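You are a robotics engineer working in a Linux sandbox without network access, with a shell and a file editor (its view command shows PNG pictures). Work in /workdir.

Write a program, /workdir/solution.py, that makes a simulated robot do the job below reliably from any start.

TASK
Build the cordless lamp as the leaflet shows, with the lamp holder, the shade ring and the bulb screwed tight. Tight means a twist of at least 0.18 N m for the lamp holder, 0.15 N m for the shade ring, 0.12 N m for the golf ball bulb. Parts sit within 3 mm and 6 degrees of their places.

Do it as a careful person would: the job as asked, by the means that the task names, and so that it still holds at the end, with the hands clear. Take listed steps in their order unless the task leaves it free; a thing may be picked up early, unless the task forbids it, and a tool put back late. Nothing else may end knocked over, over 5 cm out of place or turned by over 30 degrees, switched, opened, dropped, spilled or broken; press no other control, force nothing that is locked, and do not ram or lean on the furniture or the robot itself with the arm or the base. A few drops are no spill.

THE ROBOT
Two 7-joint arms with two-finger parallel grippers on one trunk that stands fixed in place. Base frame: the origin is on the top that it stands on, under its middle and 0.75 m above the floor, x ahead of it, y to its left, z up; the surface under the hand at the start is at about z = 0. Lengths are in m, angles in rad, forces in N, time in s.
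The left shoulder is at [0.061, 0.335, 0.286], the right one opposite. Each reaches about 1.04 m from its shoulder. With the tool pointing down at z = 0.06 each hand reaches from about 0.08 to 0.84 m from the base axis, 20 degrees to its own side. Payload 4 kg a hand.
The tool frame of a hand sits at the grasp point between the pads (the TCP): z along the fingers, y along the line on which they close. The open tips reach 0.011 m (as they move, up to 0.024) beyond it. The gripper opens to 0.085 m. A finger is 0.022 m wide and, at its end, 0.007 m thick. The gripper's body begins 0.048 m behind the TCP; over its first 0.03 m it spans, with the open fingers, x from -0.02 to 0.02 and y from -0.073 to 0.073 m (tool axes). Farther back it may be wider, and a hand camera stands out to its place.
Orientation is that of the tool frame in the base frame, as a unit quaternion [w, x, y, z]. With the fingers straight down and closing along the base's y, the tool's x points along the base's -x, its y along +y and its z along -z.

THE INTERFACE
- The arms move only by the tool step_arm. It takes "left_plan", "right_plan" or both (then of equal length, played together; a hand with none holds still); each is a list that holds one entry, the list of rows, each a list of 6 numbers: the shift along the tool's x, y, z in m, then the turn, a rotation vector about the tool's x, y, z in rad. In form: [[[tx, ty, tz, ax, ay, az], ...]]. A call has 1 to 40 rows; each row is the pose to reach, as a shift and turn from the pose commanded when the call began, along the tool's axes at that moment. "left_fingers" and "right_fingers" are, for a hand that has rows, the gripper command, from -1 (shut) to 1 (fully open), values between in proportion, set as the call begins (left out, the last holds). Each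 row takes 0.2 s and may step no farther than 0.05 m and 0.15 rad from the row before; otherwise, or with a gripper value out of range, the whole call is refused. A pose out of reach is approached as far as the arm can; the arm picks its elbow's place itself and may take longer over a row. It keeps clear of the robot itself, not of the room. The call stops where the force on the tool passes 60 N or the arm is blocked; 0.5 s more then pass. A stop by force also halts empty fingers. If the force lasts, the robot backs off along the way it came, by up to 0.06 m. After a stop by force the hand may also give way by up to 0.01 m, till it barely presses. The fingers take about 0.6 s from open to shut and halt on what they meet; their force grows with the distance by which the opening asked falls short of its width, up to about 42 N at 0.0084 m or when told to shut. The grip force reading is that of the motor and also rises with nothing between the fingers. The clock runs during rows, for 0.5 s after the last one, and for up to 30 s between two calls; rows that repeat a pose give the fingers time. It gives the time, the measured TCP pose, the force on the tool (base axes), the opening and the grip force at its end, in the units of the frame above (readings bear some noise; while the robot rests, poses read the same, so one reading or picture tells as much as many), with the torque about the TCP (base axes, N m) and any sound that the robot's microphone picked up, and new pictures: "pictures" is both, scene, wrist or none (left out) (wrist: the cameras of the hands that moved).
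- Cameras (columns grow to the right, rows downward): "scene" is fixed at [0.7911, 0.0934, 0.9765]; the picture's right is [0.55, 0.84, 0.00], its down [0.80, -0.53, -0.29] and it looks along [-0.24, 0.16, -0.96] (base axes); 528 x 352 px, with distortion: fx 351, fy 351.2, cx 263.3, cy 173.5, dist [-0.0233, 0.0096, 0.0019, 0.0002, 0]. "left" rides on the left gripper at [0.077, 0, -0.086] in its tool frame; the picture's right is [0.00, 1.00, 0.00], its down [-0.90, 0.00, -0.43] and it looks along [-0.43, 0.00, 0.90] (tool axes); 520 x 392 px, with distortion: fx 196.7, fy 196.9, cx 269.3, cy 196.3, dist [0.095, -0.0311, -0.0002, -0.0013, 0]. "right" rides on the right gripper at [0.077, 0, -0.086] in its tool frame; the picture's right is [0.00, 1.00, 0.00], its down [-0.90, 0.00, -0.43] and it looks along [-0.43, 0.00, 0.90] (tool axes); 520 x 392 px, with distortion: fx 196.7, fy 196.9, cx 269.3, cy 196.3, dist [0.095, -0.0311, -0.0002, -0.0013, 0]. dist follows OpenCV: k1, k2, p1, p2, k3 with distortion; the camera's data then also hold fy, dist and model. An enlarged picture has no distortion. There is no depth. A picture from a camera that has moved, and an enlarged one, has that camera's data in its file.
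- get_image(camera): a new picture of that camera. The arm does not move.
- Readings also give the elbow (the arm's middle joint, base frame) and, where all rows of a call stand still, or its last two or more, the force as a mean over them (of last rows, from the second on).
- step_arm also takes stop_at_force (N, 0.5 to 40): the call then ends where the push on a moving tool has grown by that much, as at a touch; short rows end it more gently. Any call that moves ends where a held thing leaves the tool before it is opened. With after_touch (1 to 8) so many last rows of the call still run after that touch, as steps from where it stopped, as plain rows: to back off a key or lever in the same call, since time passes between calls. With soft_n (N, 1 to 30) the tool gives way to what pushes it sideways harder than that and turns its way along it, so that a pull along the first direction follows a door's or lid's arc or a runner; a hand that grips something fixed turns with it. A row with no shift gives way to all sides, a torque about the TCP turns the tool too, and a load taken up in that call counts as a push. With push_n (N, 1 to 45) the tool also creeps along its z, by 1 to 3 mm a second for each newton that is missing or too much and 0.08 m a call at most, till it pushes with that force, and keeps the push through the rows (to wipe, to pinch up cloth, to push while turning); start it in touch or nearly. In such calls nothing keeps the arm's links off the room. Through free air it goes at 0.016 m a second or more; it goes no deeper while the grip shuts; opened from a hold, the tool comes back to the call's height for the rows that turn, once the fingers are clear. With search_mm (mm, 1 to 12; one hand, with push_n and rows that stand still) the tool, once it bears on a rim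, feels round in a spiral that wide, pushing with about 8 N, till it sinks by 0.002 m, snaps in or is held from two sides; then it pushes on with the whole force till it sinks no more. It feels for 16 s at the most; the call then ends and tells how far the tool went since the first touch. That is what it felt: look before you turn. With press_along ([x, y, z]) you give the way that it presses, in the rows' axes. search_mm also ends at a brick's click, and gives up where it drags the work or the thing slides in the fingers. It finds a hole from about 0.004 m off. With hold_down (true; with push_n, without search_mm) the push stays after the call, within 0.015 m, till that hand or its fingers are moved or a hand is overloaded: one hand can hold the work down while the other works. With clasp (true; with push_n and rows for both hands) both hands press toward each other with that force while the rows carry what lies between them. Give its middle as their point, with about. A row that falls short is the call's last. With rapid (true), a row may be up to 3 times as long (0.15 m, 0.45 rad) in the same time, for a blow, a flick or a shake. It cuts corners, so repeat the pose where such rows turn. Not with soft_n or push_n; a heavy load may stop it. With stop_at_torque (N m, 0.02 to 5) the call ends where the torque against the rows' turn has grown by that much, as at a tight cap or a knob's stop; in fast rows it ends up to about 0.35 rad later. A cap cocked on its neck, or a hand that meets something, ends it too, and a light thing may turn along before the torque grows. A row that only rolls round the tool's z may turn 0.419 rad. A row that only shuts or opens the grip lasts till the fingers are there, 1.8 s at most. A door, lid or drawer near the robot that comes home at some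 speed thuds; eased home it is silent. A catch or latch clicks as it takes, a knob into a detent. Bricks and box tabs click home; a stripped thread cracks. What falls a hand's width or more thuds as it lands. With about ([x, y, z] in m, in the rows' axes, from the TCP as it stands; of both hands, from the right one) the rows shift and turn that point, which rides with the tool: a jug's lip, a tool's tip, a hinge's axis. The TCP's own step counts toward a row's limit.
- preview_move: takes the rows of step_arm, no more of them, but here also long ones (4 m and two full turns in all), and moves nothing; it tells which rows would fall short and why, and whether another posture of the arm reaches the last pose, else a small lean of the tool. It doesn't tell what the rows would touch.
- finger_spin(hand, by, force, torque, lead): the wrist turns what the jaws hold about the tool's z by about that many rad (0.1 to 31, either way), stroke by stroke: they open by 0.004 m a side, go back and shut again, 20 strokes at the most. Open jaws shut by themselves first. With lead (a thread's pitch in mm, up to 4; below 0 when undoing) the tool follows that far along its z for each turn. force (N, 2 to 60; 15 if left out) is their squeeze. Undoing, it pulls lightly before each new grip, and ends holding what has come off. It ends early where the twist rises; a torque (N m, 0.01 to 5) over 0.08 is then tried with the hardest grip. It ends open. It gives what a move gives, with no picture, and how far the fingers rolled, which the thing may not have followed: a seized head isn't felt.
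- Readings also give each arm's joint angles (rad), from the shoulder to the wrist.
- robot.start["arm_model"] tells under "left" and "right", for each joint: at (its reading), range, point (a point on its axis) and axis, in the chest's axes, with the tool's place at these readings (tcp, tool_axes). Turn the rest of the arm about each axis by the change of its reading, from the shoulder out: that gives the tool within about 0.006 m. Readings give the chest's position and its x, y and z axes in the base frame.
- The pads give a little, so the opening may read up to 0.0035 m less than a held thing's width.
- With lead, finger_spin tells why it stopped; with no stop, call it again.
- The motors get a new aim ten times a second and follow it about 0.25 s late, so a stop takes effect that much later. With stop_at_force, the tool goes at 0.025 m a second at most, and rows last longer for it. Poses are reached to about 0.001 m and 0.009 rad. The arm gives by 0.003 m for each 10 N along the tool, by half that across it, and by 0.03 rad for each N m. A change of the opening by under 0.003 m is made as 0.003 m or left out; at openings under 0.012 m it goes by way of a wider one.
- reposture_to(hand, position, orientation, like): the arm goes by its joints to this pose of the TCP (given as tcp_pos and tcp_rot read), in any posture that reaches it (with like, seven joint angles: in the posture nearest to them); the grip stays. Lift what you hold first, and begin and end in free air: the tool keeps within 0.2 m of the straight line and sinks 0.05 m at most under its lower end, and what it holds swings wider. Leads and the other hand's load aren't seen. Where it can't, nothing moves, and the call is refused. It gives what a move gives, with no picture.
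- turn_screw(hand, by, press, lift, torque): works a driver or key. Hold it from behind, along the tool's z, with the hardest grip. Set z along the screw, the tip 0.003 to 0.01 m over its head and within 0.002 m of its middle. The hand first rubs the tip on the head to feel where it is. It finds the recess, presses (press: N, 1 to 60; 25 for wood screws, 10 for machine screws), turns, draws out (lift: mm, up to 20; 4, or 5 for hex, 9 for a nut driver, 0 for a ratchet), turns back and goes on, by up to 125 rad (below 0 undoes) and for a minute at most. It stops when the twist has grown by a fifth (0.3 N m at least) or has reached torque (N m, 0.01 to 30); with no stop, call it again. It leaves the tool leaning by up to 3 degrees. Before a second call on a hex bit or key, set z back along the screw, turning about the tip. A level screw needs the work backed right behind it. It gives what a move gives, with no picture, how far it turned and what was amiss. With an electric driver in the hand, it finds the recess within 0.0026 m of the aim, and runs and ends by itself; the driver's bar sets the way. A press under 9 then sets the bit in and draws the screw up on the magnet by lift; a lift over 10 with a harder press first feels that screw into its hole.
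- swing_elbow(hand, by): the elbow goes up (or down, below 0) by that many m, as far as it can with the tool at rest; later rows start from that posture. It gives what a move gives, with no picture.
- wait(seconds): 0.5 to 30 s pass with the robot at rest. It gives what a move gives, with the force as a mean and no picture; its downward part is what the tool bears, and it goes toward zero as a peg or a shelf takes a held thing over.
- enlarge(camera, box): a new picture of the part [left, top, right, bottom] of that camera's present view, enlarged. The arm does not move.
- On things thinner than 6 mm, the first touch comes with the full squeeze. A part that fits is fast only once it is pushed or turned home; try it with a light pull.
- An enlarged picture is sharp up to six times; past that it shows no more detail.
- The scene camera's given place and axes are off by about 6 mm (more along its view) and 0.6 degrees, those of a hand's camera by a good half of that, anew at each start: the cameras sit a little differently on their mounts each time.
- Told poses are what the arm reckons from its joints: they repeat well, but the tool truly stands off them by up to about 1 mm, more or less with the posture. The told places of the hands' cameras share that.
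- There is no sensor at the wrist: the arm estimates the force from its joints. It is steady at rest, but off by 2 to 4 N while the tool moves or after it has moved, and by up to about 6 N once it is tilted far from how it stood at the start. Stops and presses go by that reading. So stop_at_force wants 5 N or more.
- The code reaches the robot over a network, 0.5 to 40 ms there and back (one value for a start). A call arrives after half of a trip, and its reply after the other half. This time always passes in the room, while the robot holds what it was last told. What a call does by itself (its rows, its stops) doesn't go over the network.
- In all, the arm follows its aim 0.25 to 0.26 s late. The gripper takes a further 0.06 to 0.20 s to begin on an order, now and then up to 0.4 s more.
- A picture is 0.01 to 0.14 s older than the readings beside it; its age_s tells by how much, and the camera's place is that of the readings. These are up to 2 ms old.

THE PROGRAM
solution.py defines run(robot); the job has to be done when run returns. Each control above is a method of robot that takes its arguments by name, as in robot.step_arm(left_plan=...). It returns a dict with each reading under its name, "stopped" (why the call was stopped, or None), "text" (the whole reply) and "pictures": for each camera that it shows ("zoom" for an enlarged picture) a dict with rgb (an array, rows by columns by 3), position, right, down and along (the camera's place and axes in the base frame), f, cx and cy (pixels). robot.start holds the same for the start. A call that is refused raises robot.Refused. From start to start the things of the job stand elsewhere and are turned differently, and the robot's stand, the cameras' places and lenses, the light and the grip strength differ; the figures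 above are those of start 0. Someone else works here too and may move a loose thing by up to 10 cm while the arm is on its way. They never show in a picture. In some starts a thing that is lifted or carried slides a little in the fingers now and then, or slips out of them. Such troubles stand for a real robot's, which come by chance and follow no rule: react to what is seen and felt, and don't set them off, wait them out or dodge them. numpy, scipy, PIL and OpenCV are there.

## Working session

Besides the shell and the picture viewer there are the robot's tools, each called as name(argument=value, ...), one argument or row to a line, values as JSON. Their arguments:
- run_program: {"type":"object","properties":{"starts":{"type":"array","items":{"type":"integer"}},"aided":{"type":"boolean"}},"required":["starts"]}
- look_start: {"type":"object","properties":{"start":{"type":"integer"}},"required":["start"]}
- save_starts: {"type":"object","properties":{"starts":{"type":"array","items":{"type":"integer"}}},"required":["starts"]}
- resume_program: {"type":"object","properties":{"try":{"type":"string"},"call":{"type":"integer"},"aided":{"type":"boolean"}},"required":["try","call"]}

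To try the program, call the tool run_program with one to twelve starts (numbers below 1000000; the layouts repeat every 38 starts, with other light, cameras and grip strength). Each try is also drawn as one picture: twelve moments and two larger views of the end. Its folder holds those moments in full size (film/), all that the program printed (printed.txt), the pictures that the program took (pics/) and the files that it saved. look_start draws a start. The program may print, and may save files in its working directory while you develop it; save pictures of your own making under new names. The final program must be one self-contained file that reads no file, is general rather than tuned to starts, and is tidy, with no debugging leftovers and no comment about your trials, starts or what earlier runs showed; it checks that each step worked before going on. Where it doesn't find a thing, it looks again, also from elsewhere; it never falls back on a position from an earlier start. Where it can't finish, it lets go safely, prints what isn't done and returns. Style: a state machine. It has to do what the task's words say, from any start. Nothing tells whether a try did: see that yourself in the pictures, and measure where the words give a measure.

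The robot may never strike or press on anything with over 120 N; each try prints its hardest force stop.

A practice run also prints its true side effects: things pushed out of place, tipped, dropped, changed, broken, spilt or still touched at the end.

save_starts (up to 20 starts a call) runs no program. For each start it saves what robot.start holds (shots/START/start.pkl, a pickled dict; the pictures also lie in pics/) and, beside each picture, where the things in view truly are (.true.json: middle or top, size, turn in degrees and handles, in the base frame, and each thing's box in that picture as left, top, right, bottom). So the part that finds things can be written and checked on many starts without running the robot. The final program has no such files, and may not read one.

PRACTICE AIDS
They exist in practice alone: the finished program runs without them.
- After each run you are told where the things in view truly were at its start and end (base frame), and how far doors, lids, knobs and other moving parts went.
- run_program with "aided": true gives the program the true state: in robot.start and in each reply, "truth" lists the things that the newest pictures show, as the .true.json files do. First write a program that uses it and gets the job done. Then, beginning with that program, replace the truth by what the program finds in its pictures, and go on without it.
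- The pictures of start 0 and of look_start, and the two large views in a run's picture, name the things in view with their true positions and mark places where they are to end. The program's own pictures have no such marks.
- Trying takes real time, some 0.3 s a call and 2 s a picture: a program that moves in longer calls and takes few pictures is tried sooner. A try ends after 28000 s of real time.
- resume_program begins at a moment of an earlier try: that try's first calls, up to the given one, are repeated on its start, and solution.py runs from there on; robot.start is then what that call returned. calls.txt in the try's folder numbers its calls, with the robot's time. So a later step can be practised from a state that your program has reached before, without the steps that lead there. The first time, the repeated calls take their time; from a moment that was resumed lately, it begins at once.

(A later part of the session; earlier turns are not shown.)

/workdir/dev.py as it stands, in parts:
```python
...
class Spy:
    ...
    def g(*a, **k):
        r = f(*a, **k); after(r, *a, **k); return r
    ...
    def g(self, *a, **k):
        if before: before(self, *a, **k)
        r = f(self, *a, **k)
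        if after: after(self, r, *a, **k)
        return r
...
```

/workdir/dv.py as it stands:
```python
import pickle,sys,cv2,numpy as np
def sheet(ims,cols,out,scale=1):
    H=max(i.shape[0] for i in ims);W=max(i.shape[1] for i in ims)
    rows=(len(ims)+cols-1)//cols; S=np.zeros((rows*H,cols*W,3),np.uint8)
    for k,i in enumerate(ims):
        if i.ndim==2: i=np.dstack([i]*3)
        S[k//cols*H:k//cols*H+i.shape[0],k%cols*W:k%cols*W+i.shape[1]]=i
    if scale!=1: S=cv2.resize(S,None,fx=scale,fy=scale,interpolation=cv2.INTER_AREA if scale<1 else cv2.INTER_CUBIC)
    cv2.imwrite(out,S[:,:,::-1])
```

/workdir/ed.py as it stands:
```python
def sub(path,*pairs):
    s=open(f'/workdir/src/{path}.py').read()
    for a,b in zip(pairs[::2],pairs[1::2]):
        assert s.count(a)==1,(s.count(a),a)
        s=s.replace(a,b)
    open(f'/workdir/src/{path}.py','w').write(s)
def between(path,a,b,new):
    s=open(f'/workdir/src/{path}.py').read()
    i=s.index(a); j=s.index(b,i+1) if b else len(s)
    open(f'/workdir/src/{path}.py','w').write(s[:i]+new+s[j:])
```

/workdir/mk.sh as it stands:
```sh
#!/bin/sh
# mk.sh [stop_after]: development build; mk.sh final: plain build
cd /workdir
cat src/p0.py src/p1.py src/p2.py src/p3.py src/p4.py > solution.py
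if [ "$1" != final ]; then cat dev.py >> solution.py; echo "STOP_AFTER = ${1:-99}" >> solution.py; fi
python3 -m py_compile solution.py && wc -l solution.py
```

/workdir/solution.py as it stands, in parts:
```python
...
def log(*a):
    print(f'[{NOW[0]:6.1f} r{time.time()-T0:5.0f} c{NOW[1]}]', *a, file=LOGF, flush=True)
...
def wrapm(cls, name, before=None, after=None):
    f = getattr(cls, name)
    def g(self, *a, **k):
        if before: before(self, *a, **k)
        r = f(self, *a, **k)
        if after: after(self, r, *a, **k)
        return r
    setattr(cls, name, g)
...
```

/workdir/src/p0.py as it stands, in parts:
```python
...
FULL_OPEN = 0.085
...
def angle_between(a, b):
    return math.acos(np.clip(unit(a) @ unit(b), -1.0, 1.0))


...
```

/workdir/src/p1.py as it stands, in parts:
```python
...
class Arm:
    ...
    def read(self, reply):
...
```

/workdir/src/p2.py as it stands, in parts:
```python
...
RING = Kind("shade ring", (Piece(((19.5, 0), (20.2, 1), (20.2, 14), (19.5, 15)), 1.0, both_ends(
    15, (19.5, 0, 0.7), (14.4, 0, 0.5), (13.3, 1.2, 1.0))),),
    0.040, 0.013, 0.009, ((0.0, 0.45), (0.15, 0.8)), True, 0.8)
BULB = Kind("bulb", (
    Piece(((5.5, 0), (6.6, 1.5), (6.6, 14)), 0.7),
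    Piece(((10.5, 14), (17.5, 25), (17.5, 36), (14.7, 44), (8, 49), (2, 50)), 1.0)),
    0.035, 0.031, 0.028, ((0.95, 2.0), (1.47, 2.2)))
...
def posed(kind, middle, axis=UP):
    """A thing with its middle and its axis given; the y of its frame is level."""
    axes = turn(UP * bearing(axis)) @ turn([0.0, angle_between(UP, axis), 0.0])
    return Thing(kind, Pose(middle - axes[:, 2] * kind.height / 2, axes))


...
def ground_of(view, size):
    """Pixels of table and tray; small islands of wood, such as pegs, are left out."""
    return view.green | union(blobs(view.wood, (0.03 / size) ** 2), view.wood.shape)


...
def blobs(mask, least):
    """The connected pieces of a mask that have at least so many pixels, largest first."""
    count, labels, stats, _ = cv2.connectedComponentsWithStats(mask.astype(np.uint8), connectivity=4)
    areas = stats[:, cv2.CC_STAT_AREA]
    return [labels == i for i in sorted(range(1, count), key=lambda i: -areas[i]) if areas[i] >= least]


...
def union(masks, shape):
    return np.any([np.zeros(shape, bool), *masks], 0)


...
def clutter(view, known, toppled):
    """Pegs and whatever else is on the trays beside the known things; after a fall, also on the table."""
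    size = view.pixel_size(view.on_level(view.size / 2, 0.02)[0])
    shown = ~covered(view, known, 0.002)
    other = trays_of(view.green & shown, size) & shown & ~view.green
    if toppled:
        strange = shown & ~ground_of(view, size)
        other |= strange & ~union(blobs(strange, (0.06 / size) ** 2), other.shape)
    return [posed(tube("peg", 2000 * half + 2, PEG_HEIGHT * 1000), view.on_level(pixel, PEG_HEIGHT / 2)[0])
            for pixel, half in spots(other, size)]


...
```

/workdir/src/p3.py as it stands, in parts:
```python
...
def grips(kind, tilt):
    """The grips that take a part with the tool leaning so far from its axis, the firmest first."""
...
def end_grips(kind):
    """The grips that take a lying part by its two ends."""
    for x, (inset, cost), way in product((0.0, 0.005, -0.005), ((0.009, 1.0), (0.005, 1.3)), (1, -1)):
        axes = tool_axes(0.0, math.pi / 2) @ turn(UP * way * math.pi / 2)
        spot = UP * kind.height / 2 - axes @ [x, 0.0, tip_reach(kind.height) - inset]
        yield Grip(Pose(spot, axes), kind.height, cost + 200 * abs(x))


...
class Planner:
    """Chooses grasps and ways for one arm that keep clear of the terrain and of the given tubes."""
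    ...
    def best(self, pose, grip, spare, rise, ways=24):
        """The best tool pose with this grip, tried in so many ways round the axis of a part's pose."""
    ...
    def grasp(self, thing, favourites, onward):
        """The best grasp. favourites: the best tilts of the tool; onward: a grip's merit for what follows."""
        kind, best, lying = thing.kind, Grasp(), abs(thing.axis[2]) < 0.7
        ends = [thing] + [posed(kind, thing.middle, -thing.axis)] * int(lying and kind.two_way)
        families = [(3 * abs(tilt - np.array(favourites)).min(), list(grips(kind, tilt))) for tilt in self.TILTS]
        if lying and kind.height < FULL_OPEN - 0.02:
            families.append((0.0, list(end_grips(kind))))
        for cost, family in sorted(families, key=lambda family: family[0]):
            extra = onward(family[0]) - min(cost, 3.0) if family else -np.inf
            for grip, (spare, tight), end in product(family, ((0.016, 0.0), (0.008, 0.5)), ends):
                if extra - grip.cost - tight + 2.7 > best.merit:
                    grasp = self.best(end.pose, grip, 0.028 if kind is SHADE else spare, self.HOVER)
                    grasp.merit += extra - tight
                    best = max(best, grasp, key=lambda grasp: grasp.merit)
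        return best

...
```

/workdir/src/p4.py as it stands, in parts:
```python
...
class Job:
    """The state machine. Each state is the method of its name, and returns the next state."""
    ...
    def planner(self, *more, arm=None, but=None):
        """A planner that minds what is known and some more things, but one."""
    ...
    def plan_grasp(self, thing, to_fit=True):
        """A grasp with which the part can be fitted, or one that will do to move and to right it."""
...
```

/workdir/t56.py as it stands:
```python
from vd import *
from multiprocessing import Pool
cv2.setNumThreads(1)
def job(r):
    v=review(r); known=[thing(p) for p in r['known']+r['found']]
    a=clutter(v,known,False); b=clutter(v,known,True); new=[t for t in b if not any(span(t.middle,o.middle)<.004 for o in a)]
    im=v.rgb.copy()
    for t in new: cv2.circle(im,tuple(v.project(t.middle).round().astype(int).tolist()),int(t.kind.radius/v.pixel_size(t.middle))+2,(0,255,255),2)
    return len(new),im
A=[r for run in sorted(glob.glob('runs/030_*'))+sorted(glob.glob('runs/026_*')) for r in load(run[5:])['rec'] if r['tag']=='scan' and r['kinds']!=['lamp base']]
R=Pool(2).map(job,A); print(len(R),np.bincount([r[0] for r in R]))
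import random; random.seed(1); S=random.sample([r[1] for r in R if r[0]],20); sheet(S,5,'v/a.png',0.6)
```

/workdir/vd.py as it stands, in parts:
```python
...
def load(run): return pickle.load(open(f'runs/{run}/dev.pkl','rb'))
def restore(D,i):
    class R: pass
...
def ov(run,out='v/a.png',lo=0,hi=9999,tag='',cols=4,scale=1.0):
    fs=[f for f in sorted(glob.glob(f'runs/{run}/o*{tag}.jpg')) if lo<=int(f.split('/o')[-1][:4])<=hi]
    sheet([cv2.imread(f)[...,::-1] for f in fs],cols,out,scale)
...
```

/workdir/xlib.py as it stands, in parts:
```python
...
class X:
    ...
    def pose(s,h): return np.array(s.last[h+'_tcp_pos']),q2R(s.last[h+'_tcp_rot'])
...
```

View /workdir/v/a.png

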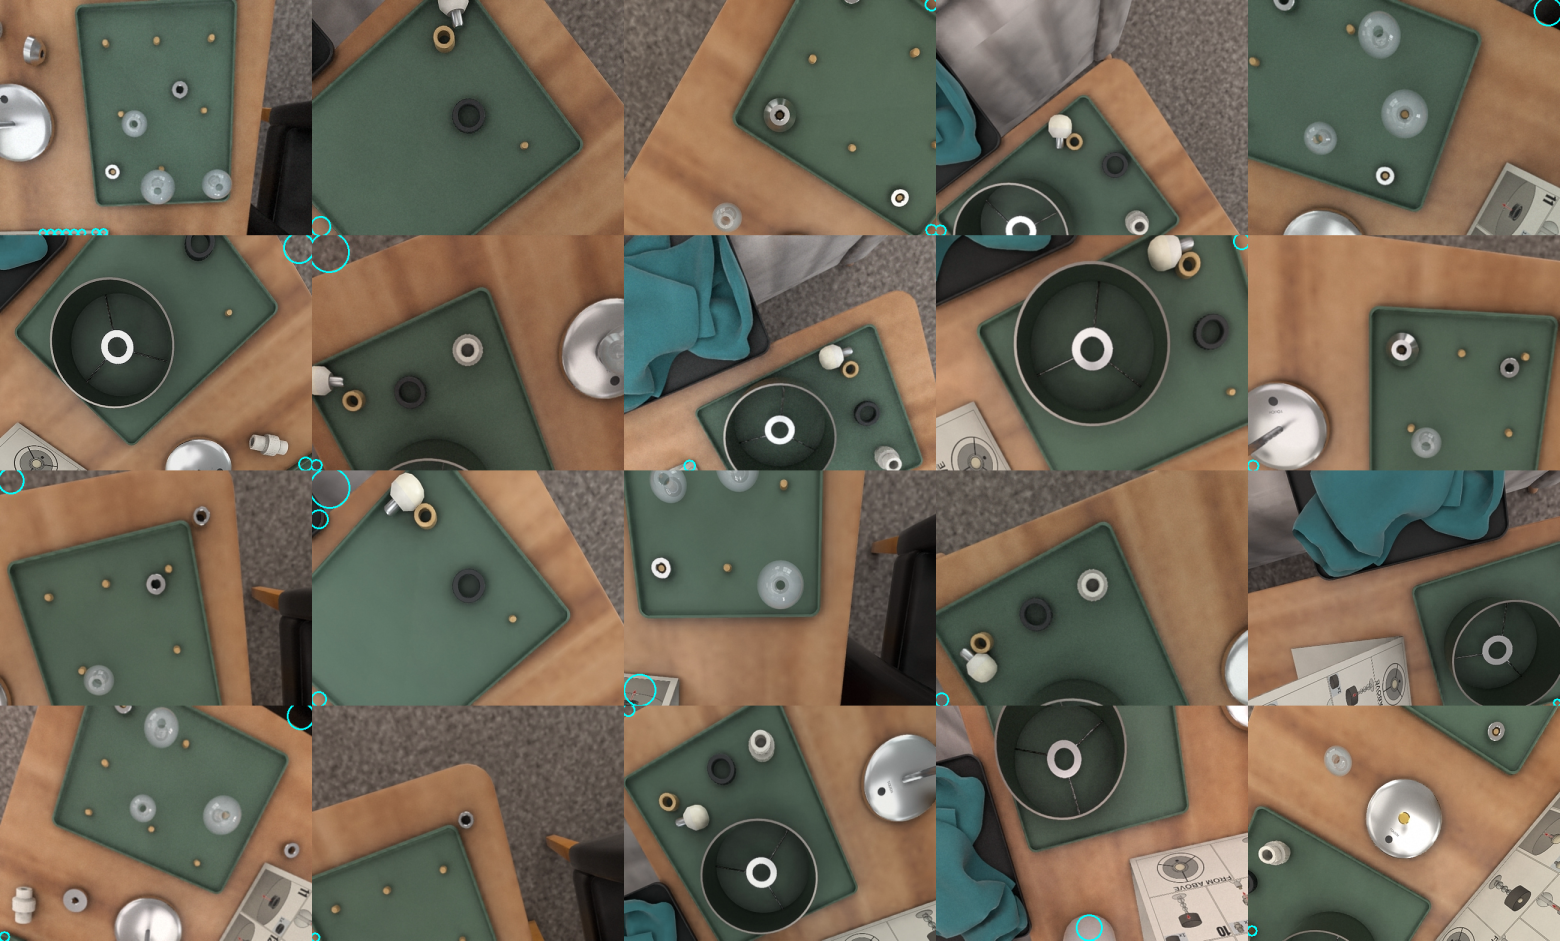

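```bash
cd /workdir && export OMP_NUM_THREADS=1 && python3 - <<'E'
from ed import *
sub('p2','''        strange = shown & ~ground_of(view, size)
        other |= strange & ~union(blobs(strange, (0.06 / size) ** 2), other.shape)
''','''        strange = np.pad(shown & ~ground_of(view, size), 9, constant_values=True)
        other |= (strange & ~union(blobs(strange, (0.06 / size) ** 2), strange.shape))[9:-9, 9:-9]
''')
E
./mk.sh; sed -i 's/S=random.sample(\[r\[1\] for r in R if r\[0\]\],20)/S=[r[1] for r in R if r[0]][:15]/' t56.py; python3 t56.py; for r in 94 7 12 5 21; do tail -1 runs/030_start$r/calls.txt | cut -c1-100; done
```

```text
1943 solution.py
292 [290   2]
197 582.6 s step_arm
207 596.0 s step_arm
187 544.3 s step_arm
209 610.7 s step_arm
173 505.9 s step_arm
```

View /workdir/v/a.png

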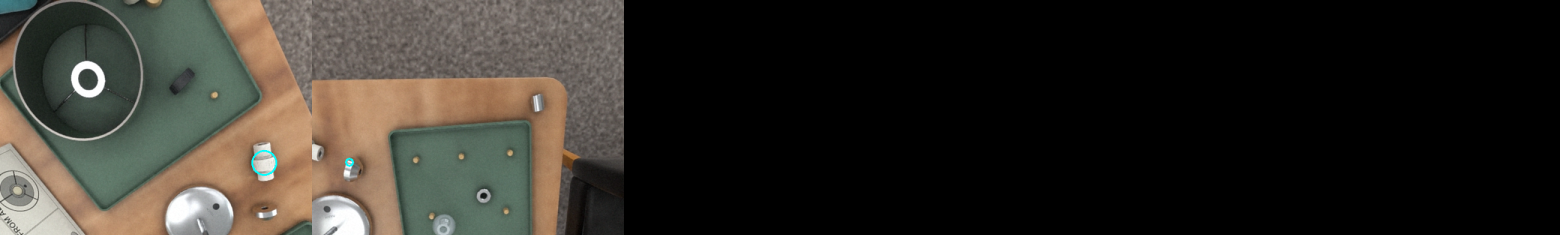

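resume_program(
  try="030_start7",
  call=207,
  aided=true,
)

```text
start 7: the program crashed; ended at 596 s after 0 calls; force stops 0; side effects: none; picture: runs/031_start7/film.png
truly, at the start (base frame, m): lamp base middle [0.384, -0.321, 0.114], turned 60.0 degrees; foot collar middle [0.373, -0.509, 0.014], turned 52.0 degrees; large crystal ball middle [0.162, -0.43, 0.031], turned 175.0 degrees; spacer middle [0.278, -0.607, 0.011], turned -27.0 degrees; medium crystal ball middle [0.102, -0.505, 0.027], turned 65.0 degrees; spacer middle [0.227, -0.387, 0.011], turned 52.0 degrees; small crystal ball middle [0.26, -0.466, 0.022], turned -131.0 degrees; neck sleeve middle [0.284, -0.699, 0.012], turned -134.0 degrees; drum shade middle [0.549, -0.095, 0.05], turned 50.0 degrees; lamp holder middle [0.582, -0.279, 0.034], turned 52.0 degrees; shade ring middle [0.632, -0.216, 0.013], turned 52.0 degrees; golf ball bulb middle [0.689, -0.122, 0.023], turned -136.0 degrees; lamp stem tray middle [0.248, -0.506, 0.008], turned 52.0 degrees; lamp shade tray middle [0.553, -0.155, 0.012], turned 52.0 degrees; teal shorts middle [0.606, 0.151, 0.036], its own corners (two of the hem, then the upper outer ends) [[0.543, 0.141, 0.006], [0.639, 0.083, 0.006], [0.636, 0.054, 0.03], [0.513, 0.111, 0.01]], the middle of its top edge [0.664, 0.088, 0.05], 19% lying open; cordless lamp leaflet middle [0.214, -0.084, 0.133], turned 50.0 degrees
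truly, at the end (base frame, m): lamp base middle [0.384, -0.321, 0.114], turned 60.0 degrees; foot collar middle [0.428, -0.425, 0.02], turned 120.0 degrees; large crystal ball middle [0.162, -0.43, 0.031], turned 175.0 degrees; spacer middle [0.253, -0.551, 0.011], turned 76.0 degrees; medium crystal ball middle [0.102, -0.505, 0.027], turned 65.0 degrees; spacer middle [0.227, -0.387, 0.011], turned 58.0 degrees; small crystal ball middle [0.26, -0.466, 0.022], turned -131.0 degrees; neck sleeve middle [0.307, -0.712, 0.01], turned -120.0 degrees; drum shade middle [0.549, -0.095, 0.05], turned 50.0 degrees; lamp holder middle [0.509, -0.389, 0.018], turned -60.0 degrees; shade ring middle [0.585, -0.225, 0.025], turned -30.0 degrees; golf ball bulb middle [0.684, -0.127, 0.023], turned -136.0 degrees
Traceback (most recent call last):
  File "solution.py", line 1937, in run
    job = Job(Spy(robot))
  File "solution.py", line 1255, in __init__
    self.arms = [Arm(robot, side) for side in ("left", "right")]
                 ~~~^^^^^^^^^^^^^
  File "solution.py", line 195, in __init__
    picture = robot.start["pictures"][side]
              ~~~~~~~~~~~~~~~~~~~~~~~^^^^^^
KeyError: 'left'
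```

```bash
cd /workdir && python3 - <<'E'
s=open('dev.py').read()
s=s.replace("    job = Job(Spy(robot))\n","""    if 'left' not in robot.start['pictures']:
        robot.wait(seconds=1); robot.start.update(robot.wait(seconds=1)); robot.start['pictures'] = {c: robot.get_image(camera=c)['pictures'][c] for c in ('left', 'right')}
    job = Job(Spy(robot))
""")
open('dev.py','w').write(s)
E
./mk.sh
```

```text
1945 solution.py
```

resume_program(
  try="030_start7",
  call=207,
  aided=true,
)

```text
start 7: the program ran to its end; ended at 2601 s after 711 calls; force stops 0; side effects: none; picture: runs/032_start7/film.png
truly, at the start (base frame, m): lamp base middle [0.384, -0.321, 0.114], turned 60.0 degrees; foot collar middle [0.373, -0.509, 0.014], turned 52.0 degrees; large crystal ball middle [0.162, -0.43, 0.031], turned 175.0 degrees; spacer middle [0.278, -0.607, 0.011], turned -27.0 degrees; medium crystal ball middle [0.102, -0.505, 0.027], turned 65.0 degrees; spacer middle [0.227, -0.387, 0.011], turned 52.0 degrees; small crystal ball middle [0.26, -0.466, 0.022], turned -131.0 degrees; neck sleeve middle [0.284, -0.699, 0.012], turned -134.0 degrees; drum shade middle [0.549, -0.095, 0.05], turned 50.0 degrees; lamp holder middle [0.582, -0.279, 0.034], turned 52.0 degrees; shade ring middle [0.632, -0.216, 0.013], turned 52.0 degrees; golf ball bulb middle [0.689, -0.122, 0.023], turned -136.0 degrees; lamp stem tray middle [0.248, -0.506, 0.008], turned 52.0 degrees; lamp shade tray middle [0.553, -0.155, 0.012], turned 52.0 degrees; teal shorts middle [0.606, 0.151, 0.036], its own corners (two of the hem, then the upper outer ends) [[0.543, 0.141, 0.006], [0.639, 0.083, 0.006], [0.636, 0.054, 0.03], [0.513, 0.111, 0.01]], the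 middle of its top edge [0.664, 0.088, 0.05], 19% lying open; cordless lamp leaflet middle [0.214, -0.084, 0.133], turned 50.0 degrees
truly, at the end (base frame, m): lamp base middle [0.385, -0.321, 0.114], turned 43.0 degrees; foot collar middle [0.386, -0.32, 0.029], turned -77.0 degrees; large crystal ball middle [0.385, -0.321, 0.064], turned 104.0 degrees; medium crystal ball middle [0.385, -0.32, 0.123], turned 18.0 degrees; spacer middle [0.386, -0.321, 0.096], turned 23.0 degrees; small crystal ball middle [0.385, -0.322, 0.174], turned 121.0 degrees; neck sleeve middle [0.385, -0.321, 0.203], turned -173.0 degrees; drum shade middle [0.384, -0.32, 0.262], turned 50.0 degrees; lamp holder middle [0.385, -0.321, 0.244], turned 8.0 degrees; shade ring middle [0.549, -0.19, 0.025], turned 91.0 degrees; golf ball bulb middle [0.684, -0.127, 0.023], turned -136.0 degrees
Not done: shade ring, bulb
done 9 sim 2600.8 real 4763 again {'0:SURVEY': 2, '0:FIND': 2, '0:EXAMINE': 2, '7:FIND': 3, '7:EXAMINE': 2, '7:ALIGN': 2, '7:LOWER': 2, '9:FIND': 10, '9:EXAMINE': 9, '9:GRASP': 9, '9:SET_DOWN': 9}
```

```bash
cd /workdir && grep -v "     " runs/032_start7/log.txt | grep -E "STATE|EXAM|grasp|FAILED|held|fit " | awk '/STATE survey/{f=1} f' | cut -c1-190 | awk '/STATE find large/{s=1} /STATE find neck/{s=0} /STATE screw lamp/{s=1} /STATE find shade ring/{s=0} !s' | head -100
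```

```text
[ 636.5 r   98 c25] STATE survey foot collar 0
[ 703.6 r  217 c47] STATE find foot collar 0
[ 703.6 r  217 c47] STATE examine foot collar 0
[ 715.5 r  231 c50]   EXAM [('shade ring', np.float64(0.13)), ('spacer', np.float64(0.07)), ('neck sleeve', np.float64(0.06))] at [ 684.9 -155.1   23.1] err [99.9 69.9 -1.9] tilt 87.9/90
[ 723.6 r  244 c52]   EXAM [('shade ring', 0.94)] at [ 584.6 -225.5   24.7] err [-0.4 -0.5 -0.3] tilt 90.2/90
[ 731.6 r  258 c54]   EXAM [('bulb', 0.75), ('neck sleeve', np.float64(0.43))] at [ 683.  -127.8   22. ] err [-1.  -0.8 -1. ] tilt 98.8/90
[ 740.3 r  272 c56]   EXAM [('small ball', 0.9), ('bulb', 0.01), ('shade ring', 0.0)] at [ 259.7 -466.    21.7] err [-0.3  0.  -0.3] tilt 1.2/0
[ 751.5 r  291 c59]   EXAM [('spacer', 0.8), ('foot collar', np.float64(0.52))] at [ 251.7 -551.9    9.9] err [-1.3 -0.9 -1.1] tilt 0.4/0
[ 767.6 r  318 c63]   EXAM [('large ball', 0.88)] at [ 161.7 -429.3   30.6] err [-0.3  0.7 -0.4] tilt 0.7/0
[ 774.1 r  330 c65]   EXAM [('medium ball', 0.86)] at [ 101.8 -504.5   26.3] err [-0.2  0.5 -0.7] tilt 0.7/0
[ 782.4 r  344 c67]   EXAM [] []
[ 794.8 r  363 c70]   EXAM [] []
[ 807.8 r  383 c73]   EXAM [] []
[ 815.3 r  397 c75]   EXAM [] []
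[ 828.3 r  417 c79]   EXAM [] []
[ 828.3 r  417 c79] STATE survey foot collar 0
[1115.2 r 1050 c127] STATE find foot collar 0
[1115.2 r 1050 c127] STATE examine foot collar 0
[1122.3 r 1063 c129]   EXAM [('spacer', np.float64(0.16)), ('neck sleeve', np.float64(0.15))] at [ 684.  -153.3   13.6] err [457.  233.7   2.6] tilt 22.8/0
[1122.3 r 1063 c129]   TRAVEL FAILED None
[1129.0 r 1076 c131]   EXAM [('foot collar', 0.71)] at [ 429.2 -425.4   21.8] err [ 1.2 -0.4  1.8] tilt 89.6/90
[1129.0 r 1076 c131] STATE grasp foot collar 0
[1129.0 r 1076 c131]   grasp merit 3.31 head -149 tilt -40 open 56 p [ 414.6 -433.1   30.4]
[1140.7 r 1095 c135]   fit foot collar 0.7 moved [-0.   0.2 -0.4] at [ 428.1 -424.9   19.7] err [ 0.1  0.1 -0.3] tilt 89.9/90
[1148.8 r 1112 c141]   fit foot collar 0.82 moved [-0.5  1.  -0.1] at [ 428.4 -424.6   54.7] err [ 0.4 -0.6 -0.3] tilt 90.0/90
[1148.8 r 1112 c141]   held True (array([-12.2,   0.2,  23.5]), array([ 0.765, -0.003, -0.644]))
[1148.8 r 1112 c141] STATE align foot collar 0
[1161.2 r 1147 c145]   fit rod tip 0.76 moved [ 0.3 -0.6  0. ] at [ 384. -322.  223.] err [ -0.  -1. 109.] tilt 0.0/0
[1163.5 r 1155 c147]   fit foot collar 0.83 moved [-0.  0. -0.] at [ 383.9 -322.3  251.3] err [-0.1 -0.3 -0.7] tilt 0.1/0
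[1163.5 r 1155 c147]   held True (array([-12.2,   0.1,  23.4]), array([ 0.763, -0.001, -0.646]))
[1165.0 r 1158 c148] STATE lower foot collar 0
[1181.3 r 1198 c154] STATE check foot collar 0
[1185.7 r 1205 c156]   fit foot collar 0.53 moved [ 0.4  0.6 -0. ] at [ 384.4 -321.5   29. ] err [-0.6 -0.5 -0. ] tilt 0.0/0
[1185.7 r 1205 c156]   fit lamp base 0.63 moved [-0.6 -0.3 -0. ] at [ 383.4 -322.3   10. ] err [  -0.6   -1.3 -104. ] tilt 0.0/0
[1479.4 r 1800 c294] STATE find neck sleeve 6
[1479.4 r 1800 c294] STATE examine neck sleeve 6
[1484.0 r 1810 c296]   EXAM [('shade ring', np.float64(0.13))] at [ 684.8 -155.2   23.1] err [99.8 69.8 -1.9] tilt 87.8/90
[1484.0 r 1810 c296]   TRAVEL FAILED None
[1484.0 r 1810 c296]   TRAVEL FAILED None
[1484.0 r 1810 c296]   TRAVEL FAILED None
[1489.6 r 1819 c298]   EXAM [('lamp holder', 0.71), ('bulb', np.float64(0.4))] at [ 507.7 -390.2   18.3] err [-1.3 -1.2  0.3] tilt 91.3/90
[1503.5 r 1838 c301]   EXAM [('neck sleeve', 0.67)] at [ 306.9 -710.5   12. ] err [-0.1  1.5  2. ] tilt 92.5/90
[1503.5 r 1838 c301] STATE grasp neck sleeve 6
[1503.5 r 1840 c301]   grasp merit 1.78 head 152 tilt -17 open 35 p [ 299.9 -708.1   27.9]
[1514.5 r 1852 c304]   fit neck sleeve 0.64 moved [ 0.1 -0.7  0. ] at [ 306.7 -712.4   10. ] err [-0.3 -0.4 -0. ] tilt 90.0/90
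[1522.4 r 1866 c310]   fit neck sleeve 0.72 moved [ 0.1 -0.3 -0.3] at [ 306.5 -712.6   44.4] err [-0.5 -0.6  0.4] tilt 90.1/90
[1522.4 r 1866 c310]   held True (array([-13.2,   0.1,  22.8]), array([ 0.965,  0.005, -0.261]))
[1522.4 r 1866 c310] STATE align neck sleeve 6
[1539.2 r 1910 c314]   fit rod tip 0.55 moved [0.2 0.2 0. ] at [ 383.8 -321.9  223. ] err [ -0.2  -0.9 109. ] tilt 0.0/0
[1541.5 r 1917 c316]   fit neck sleeve 0.82 moved [ 0.   0.3 -0.4] at [ 384.7 -321.5  254.2] err [-0.3 -0.5 -0.8] tilt 0.2/180
[1541.5 r 1917 c316]   held True (array([-13.2,   0.1,  22.8]), array([ 0.964,  0.002, -0.265]))
[1543.0 r 1920 c317] STATE lower neck sleeve 6
[1552.4 r 1947 c323] STATE check neck sleeve 6
[1556.1 r 1954 c325]   fit neck sleeve 0.57 moved [-0.1  0.5  0. ] at [ 383.7 -321.3  203. ] err [-0.3 -0.3  0. ] tilt 0.0/180
[1556.1 r 1954 c325]   fit small ball 0.39 moved [ 0.1 -0.3 -0. ] at [ 383.9 -322.2  174. ] err [-0.1 -0.2 -0. ] tilt 0.0/0
[1556.1 r 1954 c325] STATE find lamp holder 7
[1561.7 r 1970 c329] STATE find lamp holder 7
[1561.7 r 1970 c329] STATE examine lamp holder 7
[1568.5 r 1980 c331]   EXAM [('shade ring', np.float64(0.18))] at [ 684.7 -156.1   23.3] err [99.7 68.9 -1.7] tilt 91.8/90
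[1568.5 r 1980 c331]   TRAVEL FAILED None
[1568.5 r 1980 c331]   TRAVEL FAILED None
[1568.5 r 1980 c331]   TRAVEL FAILED None
[1574.5 r 1992 c333]   EXAM [('bulb', 0.75)] at [ 683.2 -127.9   21.8] err [-0.8 -0.9 -1.2] tilt 98.6/90
[1581.0 r 2006 c335]   EXAM [('shade ring', 0.94)] at [ 584.5 -225.7   24.4] err [-0.5 -0.7 -0.6] tilt 90.1/90
[1594.7 r 2030 c339]   EXAM [] []
[1603.5 r 2047 c341]   EXAM [] []
[1612.5 r 2065 c343]   EXAM [] []
[1620.9 r 2081 c345]   EXAM [] []
[1625.6 r 2089 c347]   EXAM [] []
[1630.0 r 2099 c349]   EXAM [] []
[1640.3 r 2112 c352]   EXAM [] []
[1647.1 r 2122 c354]   EXAM [] []
[1647.1 r 2122 c354] STATE survey lamp holder 7
[1663.7 r 2175 c362] STATE find lamp holder 7
[1678.0 r 2205 c366] STATE examine lamp holder 7
[1693.0 r 2212 c368]   EXAM [('lamp holder', 0.72)] at [ 508.2 -389.7   17.9] err [-0.8 -0.7 -0.1] tilt 91.3/90
[1693.0 r 2212 c368] STATE grasp lamp holder 7
[1693.0 r 2213 c368]   grasp merit 2.33 head -150 tilt 51 open 51 p [ 516.6 -384.9   26.6]
[1707.6 r 2233 c373]   fit lamp holder 0.63 moved [0.6 0.3 0. ] at [ 508.7 -389.4   17.9] err [-0.3 -0.4 -0.1] tilt 92.6/90
[1715.7 r 2245 c379]   fit lamp holder 0.45 moved [-0.   0.  -0.9] at [ 508.2 -389.7   51.3] err [ 0.2 -0.7 -0.7] tilt 93.9/90
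[1715.7 r 2245 c379]   held True (array([18. , -0.4, 35.8]), array([-0.662,  0.013, -0.749]))
[1715.7 r 2245 c379] STATE align lamp holder 7
[1727.8 r 2268 c382]   fit rod tip 0.77 moved [-0.2 -0.   0. ] at [ 383.6 -321.9  223. ] err [ -0.4  -0.9 109. ] tilt 0.0/0
[1731.1 r 2275 c384]   fit lamp holder 0.4 moved [-0.  -0.8 -0.1] at [ 383.2 -321.7  271.4] err [-0.8 -1.7  0.4] tilt 1.5/4
[1731.1 r 2275 c384]   held True (array([18.5, -1.2, 35. ]), array([-0.666,  0.039, -0.745]))
[1732.5 r 2277 c385] STATE lower lamp holder 7
[1756.1 r 2334 c407] STATE align lamp holder 7
[1764.3 r 2350 c410]   fit rod tip 0.71 moved [-0.1  0.8  0. ] at [ 383.6 -321.1  223. ] err [ -0.4  -0.1 109. ] tilt 0.0/0
[1767.6 r 2357 c412]   fit lamp holder 0.46 moved [ 0.   1.8 -0.4] at [ 383.3 -320.1  271.9] err [ 0.3  1.9 -0.1] tilt 0.5/4
[1767.6 r 2357 c412]   held True (array([18.5, -1.3, 35.1]), array([-0.667,  0.041, -0.744]))
[1769.0 r 2360 c413] STATE lower lamp holder 7
[1973.4 r 2852 c531] STATE find shade ring 9
[1979.2 r 2863 c535] STATE examine shade ring 9
[1984.1 r 2871 c537]   EXAM [('shade ring', 0.95)] at [ 584.5 -225.8   24.1] err [-0.5 -0.8 -0.9] tilt 90.1/90
[1984.1 r 2871 c537] STATE grasp shade ring 9
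[1984.1 r 2872 c537]   grasp none
[1984.1 r 2872 c537]   grasp merit 1.70 head -30 tilt -0 open 31 p [ 584.9 -225.3   40.2]
[1991.8 r 2883 c540]   fit shade ring 0.84 moved [-0.4  0.3  0. ] at [ 584.5 -225.    25.2] err [-0.5  0.   0.2] tilt 90.0/90
[2000.1 r 2899 c546]   fit shade ring 0.67 moved [ 0.2 -0.7 -0.9] at [ 584.9 -225.5   59.2] err [-0.1 -0.5 -0.8] tilt 90.6/91
[2000.1 r 2899 c546]   held True (array([ 0.4, -7.1, 16.3]), array([0.024, 1.   , 0.008]))
```

```bash
cd /workdir && awk '/STATE set_down shade ring/{f=1} f' runs/032_start7/log.txt | grep -v "     " | grep -v "saw " | cut -c22-170 | uniq -c | head -50; python3 - <<'E'
from vd import *
D=load('032_start7'); i=[i for i,s in enumerate(D['snap']) if s['state']=='examine'][0]
print([(p[0],round(p[3],2),p[1][:2].round(3).tolist()) for p in D['snap'][i]['loose']])
ov('032_start7',lo=20,hi=47,tag='scan',cols=4,scale=.75)
E
```

```text
      1 STATE set_down shade ring 9
    158   grasp none
      1   grasp merit 1.70 head -90 tilt 0 open 31 p [ 550.  -190.    40.2]
      1 STATE find shade ring 9
      1 STATE examine shade ring 9
      1   EXAM [('shade ring', 0.93)] at [ 548.4 -189.9   24.3] err [-0.6 -0.9 -0.7] tilt 90.1/90
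      1 STATE grasp shade ring 9
      1   grasp none
      1   grasp merit 1.70 head -91 tilt -0 open 31 p [ 549.  -189.7   40.2]
      1   fit shade ring 0.88 moved [ 0.4 -0.4 -0. ] at [ 549.4 -190.1   25.2] err [ 0.4 -1.1  0.2] tilt 89.9/90
      1   fit shade ring 0.55 moved [-0.3  0.2  0.7] at [ 549.2 -189.9   60.7] err [-0.8 -0.9  0.7] tilt 89.1/89
      1   held True (array([ 0.4,  7.9, 14.1]), array([-0.011, -1.   , -0.014]))
      1 STATE set_down shade ring 9
    154   grasp none
      1   grasp merit 1.70 head -90 tilt 0 open 31 p [ 550.  -190.    40.2]
      1 STATE find shade ring 9
      1 STATE examine shade ring 9
      1   EXAM [('shade ring', 0.8)] at [ 549.9 -189.7   24.3] err [-0.1 -0.7 -0.7] tilt 89.9/90
      1 STATE grasp shade ring 9
      1   grasp none
      1   grasp merit 1.70 head -91 tilt 0 open 31 p [ 550.2 -189.6   40.2]
      1   fit shade ring 0.88 moved [0.2 0.1 0. ] at [ 550.4 -189.4   25.3] err [ 0.4 -0.4  0.3] tilt 90.1/90
      1   fit shade ring 0.53 moved [-0.1 -0.5  0.4] at [ 551.1 -190.1   61. ] err [ 0.1 -1.1  1. ] tilt 89.4/89
      1   held True (array([ 0.2, -7.6, 15. ]), array([-0.002,  1.   , -0.014]))
      1 STATE set_down shade ring 9
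    156   grasp none
      1   grasp merit 1.70 head -90 tilt 0 open 31 p [ 550.  -190.    40.2]
      1 STATE find shade ring 9
      1 STATE examine shade ring 9
      1   EXAM [('shade ring', 0.8)] at [ 547.4 -189.9   23.9] err [-0.6  0.1 -1.1] tilt 89.9/90
      1 STATE grasp shade ring 9
      1   grasp none
      1   grasp merit 1.70 head -90 tilt 0 open 31 p [ 547.9 -189.8   40.2]
      1   fit shade ring 0.87 moved [ 0.2  0.1 -0. ] at [ 548.1 -189.6   25.2] err [0.1 0.4 0.2] tilt 90.3/90
      1   fit shade ring 0.62 moved [-0.  -0.5 -0.1] at [ 547.7 -190.4   60.3] err [-0.3 -0.4  0.3] tilt 89.8/90
      1   held True (array([ 0.5,  7.9, 15.5]), array([-0.017, -1.   , -0.008]))
      1 STATE set_down shade ring 9
    154   grasp none
      1   grasp merit 1.70 head -90 tilt 0 open 31 p [ 550.  -190.    40.2]
      1 STATE find shade ring 9
      1 STATE examine shade ring 9
      1   EXAM [('shade ring', 1.02)] at [ 550.3 -189.1   22.8] err [-0.7  0.9 -2.2] tilt 90.1/90
      1 STATE grasp shade ring 9
      1   grasp none
      1   grasp merit 1.70 head -91 tilt -0 open 31 p [ 550.5 -189.6   40.2]
      1   fit shade ring 0.88 moved [ 0.  -0.8  0. ] at [ 550.5 -190.4   25.2] err [-0.5 -0.4  0.2] tilt 89.8/90
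      1   fit shade ring 0.61 moved [-0.7 -0.  -0.2] at [ 550.  -190.6   60.5] err [-0.  -0.6  0.5] tilt 89.4/91
      1   held True (array([ 0.1,  7.9, 15.4]), array([-0.024, -1.   , -0.009]))
      1 STATE set_down shade ring 9
    156   grasp none
[('bulb', 0.83, [0.701, -0.144]), ('medium ball', 0.93, [0.102, -0.505]), ('large ball', 0.92, [0.162, -0.43]), ('spacer', 0.91, [0.227, -0.387]), ('spacer', 0.91, [0.252, -0.551]), ('small ball', 0.86, [0.26, -0.466]), ('shade', 0.97, [0.549, -0.095]), ('peg', 0.0, [0.326, -0.569]), ('peg', 0.0, [0.277, -0.631]), ('peg', 0.0, [0.582, -0.279]), ('peg', 0.0, [0.372, -0.509]), ('peg', 0.0, [0.204, -0.561]), ('peg', 0.0, [0.681, -0.156]), ('peg', 0.0, [0.582, -0.227])]
```

View /workdir/v/a.png

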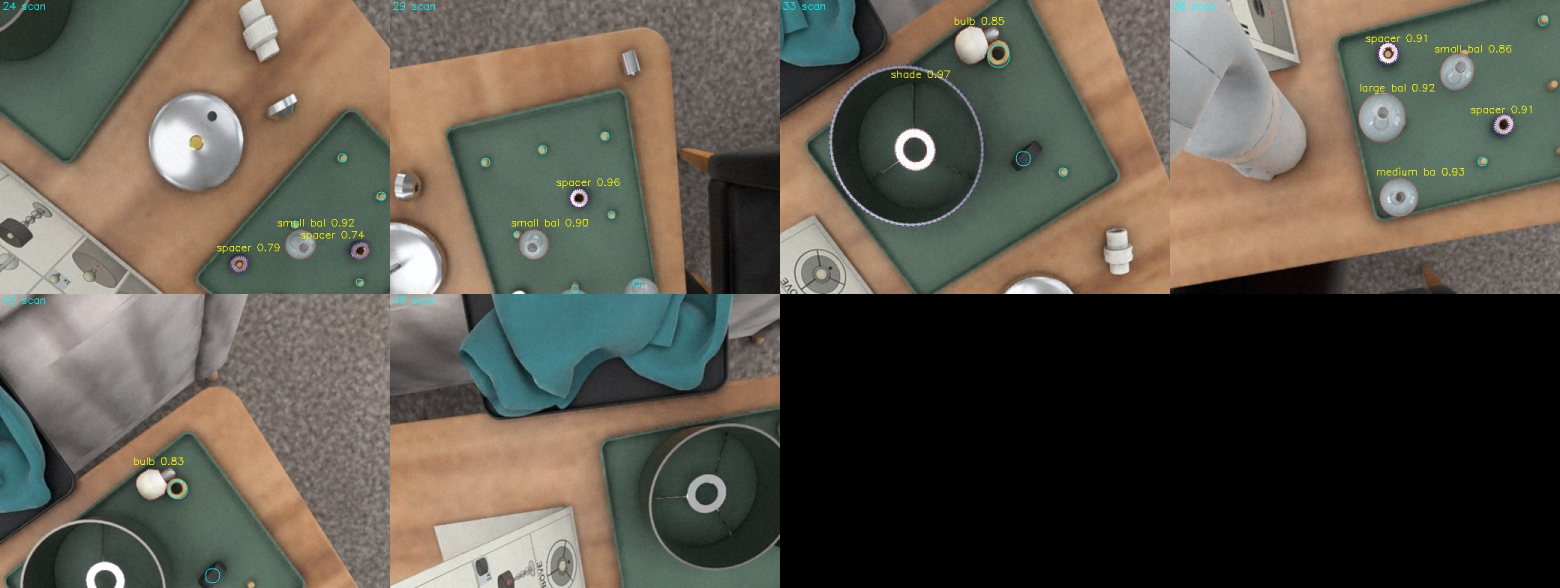

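```bash
cd /workdir && export OMP_NUM_THREADS=1 && python3 - <<'E'
from ed import *
sub('p3','''        families = [(3 * abs(tilt - np.array(favourites)).min(), list(grips(kind, tilt))) for tilt in self.TILTS]
        if lying and kind.height < FULL_OPEN - 0.02:
            families.append((0.0, list(end_grips(kind))))
        for cost, family in sorted(families, key=lambda family: family[0]):
            extra = onward(family[0]) - min(cost, 3.0) if family else -np.inf
''','''        families = [list(grips(kind, tilt)) for tilt in self.TILTS]
        if lying and kind.height < FULL_OPEN - 0.02:
            families.append(list(end_grips(kind)))

        def cost(family):
            return 3 * abs(family[0].tilt - np.array(favourites)).min()

        for family in sorted(filter(None, families), key=cost):
            extra = onward(family[0]) - min(cost(family), 3.0)
''')
E
python3 - <<'E'
from vd import *
print([round(math.degrees(g.tilt)) for g in end_grips(RING)],[round(math.degrees(next(grips(BULB,t)).tilt)) for t in Planner.TILTS])
E
```

```text
[45, 45, 45, 45, 45, 45, 45, 45, 45, 45, 45, 45] [0, 15, -15, 30, -30, 40, -40, 50, -50, 62, -62, 75, -75, 90, -90, 105, -105, 120, -120, 135, -135]
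```

```bash
cd /workdir && export OMP_NUM_THREADS=1 && python3 - <<'E'
from ed import *
between('p3','        families = [list(grips','            for grip, (spare, tight), end','''        families = [(tilt, list(grips(kind, tilt))) for tilt in self.TILTS]
        if lying and kind.height < FULL_OPEN - 0.02:
            families.append((math.pi / 2, list(end_grips(kind))))
        priced = [(3 * abs(tilt - np.array(favourites)).min(), family) for tilt, family in families if family]
        for cost, family in sorted(priced, key=lambda pair: pair[0]):
            extra = onward(family[0]) - min(cost, 3.0)
''')
E
python3 - <<'E'
from vd import *
D=load('032_start7')
for i in [i for i,s in enumerate(D['snap']) if s['state']=='grasp' and s['done']==9][:3]:
    j=restore(D,i); t=j.target; g=j.plan_grasp(t,False); print(t.axis,g.merit,g.width,math.degrees(angle_between(g.pose.R[:,2],t.axis)))
    P=j.planner(but=t)
    for tilt in (50,62,75): print(tilt,[(x.cost,round(P.best(e.pose,x,.016,.055).merit,2)) for x in grips(RING,math.radians(tilt)) for e in (t,posed(RING,t.middle,-t.axis))])
E
```

```text
[ 0.49  0.87 -0.  ] 1.6572967213181302 0.04 49.99999999999998
50 [(0.0, np.float64(-inf)), (0.0, np.float64(-inf)), (0.4, np.float64(-inf)), (0.4, np.float64(-inf)), (0.6, np.float64(-inf)), (0.6, np.float64(1.66)), (1.2, np.float64(-inf)), (1.2, np.float64(1.06)), (1.2, np.float64(-inf)), (1.2, np.float64(1.06)), (2.5, np.float64(-inf)), (2.5, np.float64(-0.21))]
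62 [(0.0, np.float64(2.06)), (0.0, np.float64(-inf)), (0.4, np.float64(1.6)), (0.4, np.float64(-inf)), (0.6, np.float64(1.44)), (0.6, np.float64(1.78)), (1.2, np.float64(0.66)), (1.2, np.float64(1.18)), (1.2, np.float64(0.84)), (1.2, np.float64(1.18)), (2.5, np.float64(-0.47)), (2.5, np.float64(-0.03))]
75 [(0.0, np.float64(2.7)), (0.0, np.float64(2.44)), (0.4, np.float64(2.3)), (0.4, np.float64(2.04)), (0.6, np.float64(2.1)), (0.6, np.float64(1.97)), (1.2, np.float64(1.5)), (1.2, np.float64(1.32)), (1.2, np.float64(1.5)), (1.2, np.float64(1.37)), (2.5, np.float64(0.2)), (2.5, np.float64(0.08))]
[ 1.   -0.02 -0.  ] 1.676585699027093 0.04 118.00000000000001
50 [(0.0, np.float64(-inf)), (0.0, np.float64(-inf)), (0.4, np.float64(-inf)), (0.4, np.float64(-inf)), (0.6, np.float64(-inf)), (0.6, np.float64(-inf)), (1.2, np.float64(-inf)), (1.2, np.float64(-inf)), (1.2, np.float64(-inf)), (1.2, np.float64(-inf)), (2.5, np.float64(-inf)), (2.5, np.float64(-inf))]
62 [(0.0, np.float64(2.3)), (0.0, np.float64(-inf)), (0.4, np.float64(1.89)), (0.4, np.float64(-inf)), (0.6, np.float64(1.71)), (0.6, np.float64(-inf)), (1.2, np.float64(1.08)), (1.2, np.float64(-inf)), (1.2, np.float64(1.11)), (1.2, np.float64(-inf)), (2.5, np.float64(-0.2)), (2.5, np.float64(-0.93))]
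75 [(0.0, np.float64(2.7)), (0.0, np.float64(2.7)), (0.4, np.float64(2.3)), (0.4, np.float64(2.3)), (0.6, np.float64(2.1)), (0.6, np.float64(2.1)), (1.2, np.float64(1.5)), (1.2, np.float64(1.5)), (1.2, np.float64(1.5)), (1.2, np.float64(1.5)), (2.5, np.float64(0.2)), (2.5, np.float64(0.2))]
[ 1.   -0.02  0.  ] 1.6703759098826994 0.04 118.00000000000001
50 [(0.0, np.float64(-inf)), (0.0, np.float64(-inf)), (0.4, np.float64(-inf)), (0.4, np.float64(-inf)), (0.6, np.float64(-inf)), (0.6, np.float64(-inf)), (1.2, np.float64(-inf)), (1.2, np.float64(-inf)), (1.2, np.float64(-inf)), (1.2, np.float64(-inf)), (2.5, np.float64(-inf)), (2.5, np.float64(-inf))]
62 [(0.0, np.float64(2.31)), (0.0, np.float64(-inf)), (0.4, np.float64(1.89)), (0.4, np.float64(-inf)), (0.6, np.float64(1.72)), (0.6, np.float64(-inf)), (1.2, np.float64(1.08)), (1.2, np.float64(-inf)), (1.2, np.float64(1.12)), (1.2, np.float64(-inf)), (2.5, np.float64(-0.2)), (2.5, np.float64(-0.93))]
75 [(0.0, np.float64(2.7)), (0.0, np.float64(2.7)), (0.4, np.float64(2.3)), (0.4, np.float64(2.3)), (0.6, np.float64(2.1)), (0.6, np.float64(2.1)), (1.2, np.float64(1.5)), (1.2, np.float64(1.5)), (1.2, np.float64(1.5)), (1.2, np.float64(1.5)), (2.5, np.float64(0.2)), (2.5, np.float64(0.2))]
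```

```bash
cd /workdir && ./mk.sh && cat >> solution.py <<'E'
wrapm(Job, 'scan', before=lambda job, *a: setattr(job, 'toppled', job.toppled or job.done in (0, 6, 7, 9)))
E
cat > ex.sh <<'E'
#!/bin/sh
grep -v "     " runs/$1/log.txt | grep -E "STATE|EXAM|grasp m|FAILED|fit " | sed 's/np.float64//g' | awk "/STATE/{s=(\$0~/$2/)&&(\$0!~/calibrate|check|screw|find_lamp/)} s" | cut -c16-170 | uniq
E
chmod +x ex.sh
```

```text
1946 solution.py
```

resume_program(
  try="030_start94",
  call=197,
  aided=true,
)

```text
start 94: the program ran to its end; ended at 1969 s after 612 calls; force stops 0; side effects: none; picture: runs/033_start94/film.png
truly, at the start (base frame, m): lamp base middle [0.493, -0.358, 0.114], turned 38.0 degrees; foot collar middle [0.452, -0.563, 0.014], turned 44.0 degrees; large crystal ball middle [0.266, -0.478, 0.031], turned 44.0 degrees; spacer middle [0.327, -0.635, 0.011], turned -175.0 degrees; medium crystal ball middle [0.225, -0.565, 0.027], turned 127.0 degrees; spacer middle [0.324, -0.423, 0.011], turned 44.0 degrees; small crystal ball middle [0.372, -0.501, 0.022], turned 44.0 degrees; neck sleeve middle [0.264, -0.679, 0.012], turned -119.0 degrees; drum shade middle [0.641, -0.197, 0.05], turned 44.0 degrees; lamp holder middle [0.691, -0.364, 0.034], turned 44.0 degrees; shade ring middle [0.768, -0.3, 0.013], turned 139.0 degrees; golf ball bulb middle [0.839, -0.255, 0.022], turned -49.0 degrees; cordless lamp leaflet middle [0.359, -0.096, 0.133], turned 34.0 degrees; lamp stem tray middle [0.329, -0.543, 0.008], turned 44.0 degrees
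truly, at the end (base frame, m): lamp base middle [0.496, -0.359, 0.114], turned 26.0 degrees; foot collar middle [0.496, -0.36, 0.029], turned -122.0 degrees; medium crystal ball middle [0.496, -0.359, 0.123], turned -11.0 degrees; small crystal ball middle [0.495, -0.359, 0.174], turned -94.0 degrees; neck sleeve middle [0.496, -0.36, 0.203], turned -123.0 degrees; drum shade middle [0.497, -0.359, 0.262], turned -91.0 degrees; lamp holder middle [0.496, -0.359, 0.244], turned -144.0 degrees; shade ring middle [0.496, -0.359, 0.26], turned 122.0 degrees; golf ball bulb middle [0.496, -0.359, 0.282], turned -60.0 degrees
The lamp is built.
done 11 sim 1968.9 real 3300 again {'4:FIND': 2, '4:GRASP': 2, '4:SET_DOWN': 1, '7:FIND': 2, '7:EXAMINE': 2, '9:FIND': 2, '9:GRASP': 2, '9:SET_DOWN': 1, '10:ALIGN': 2}
```

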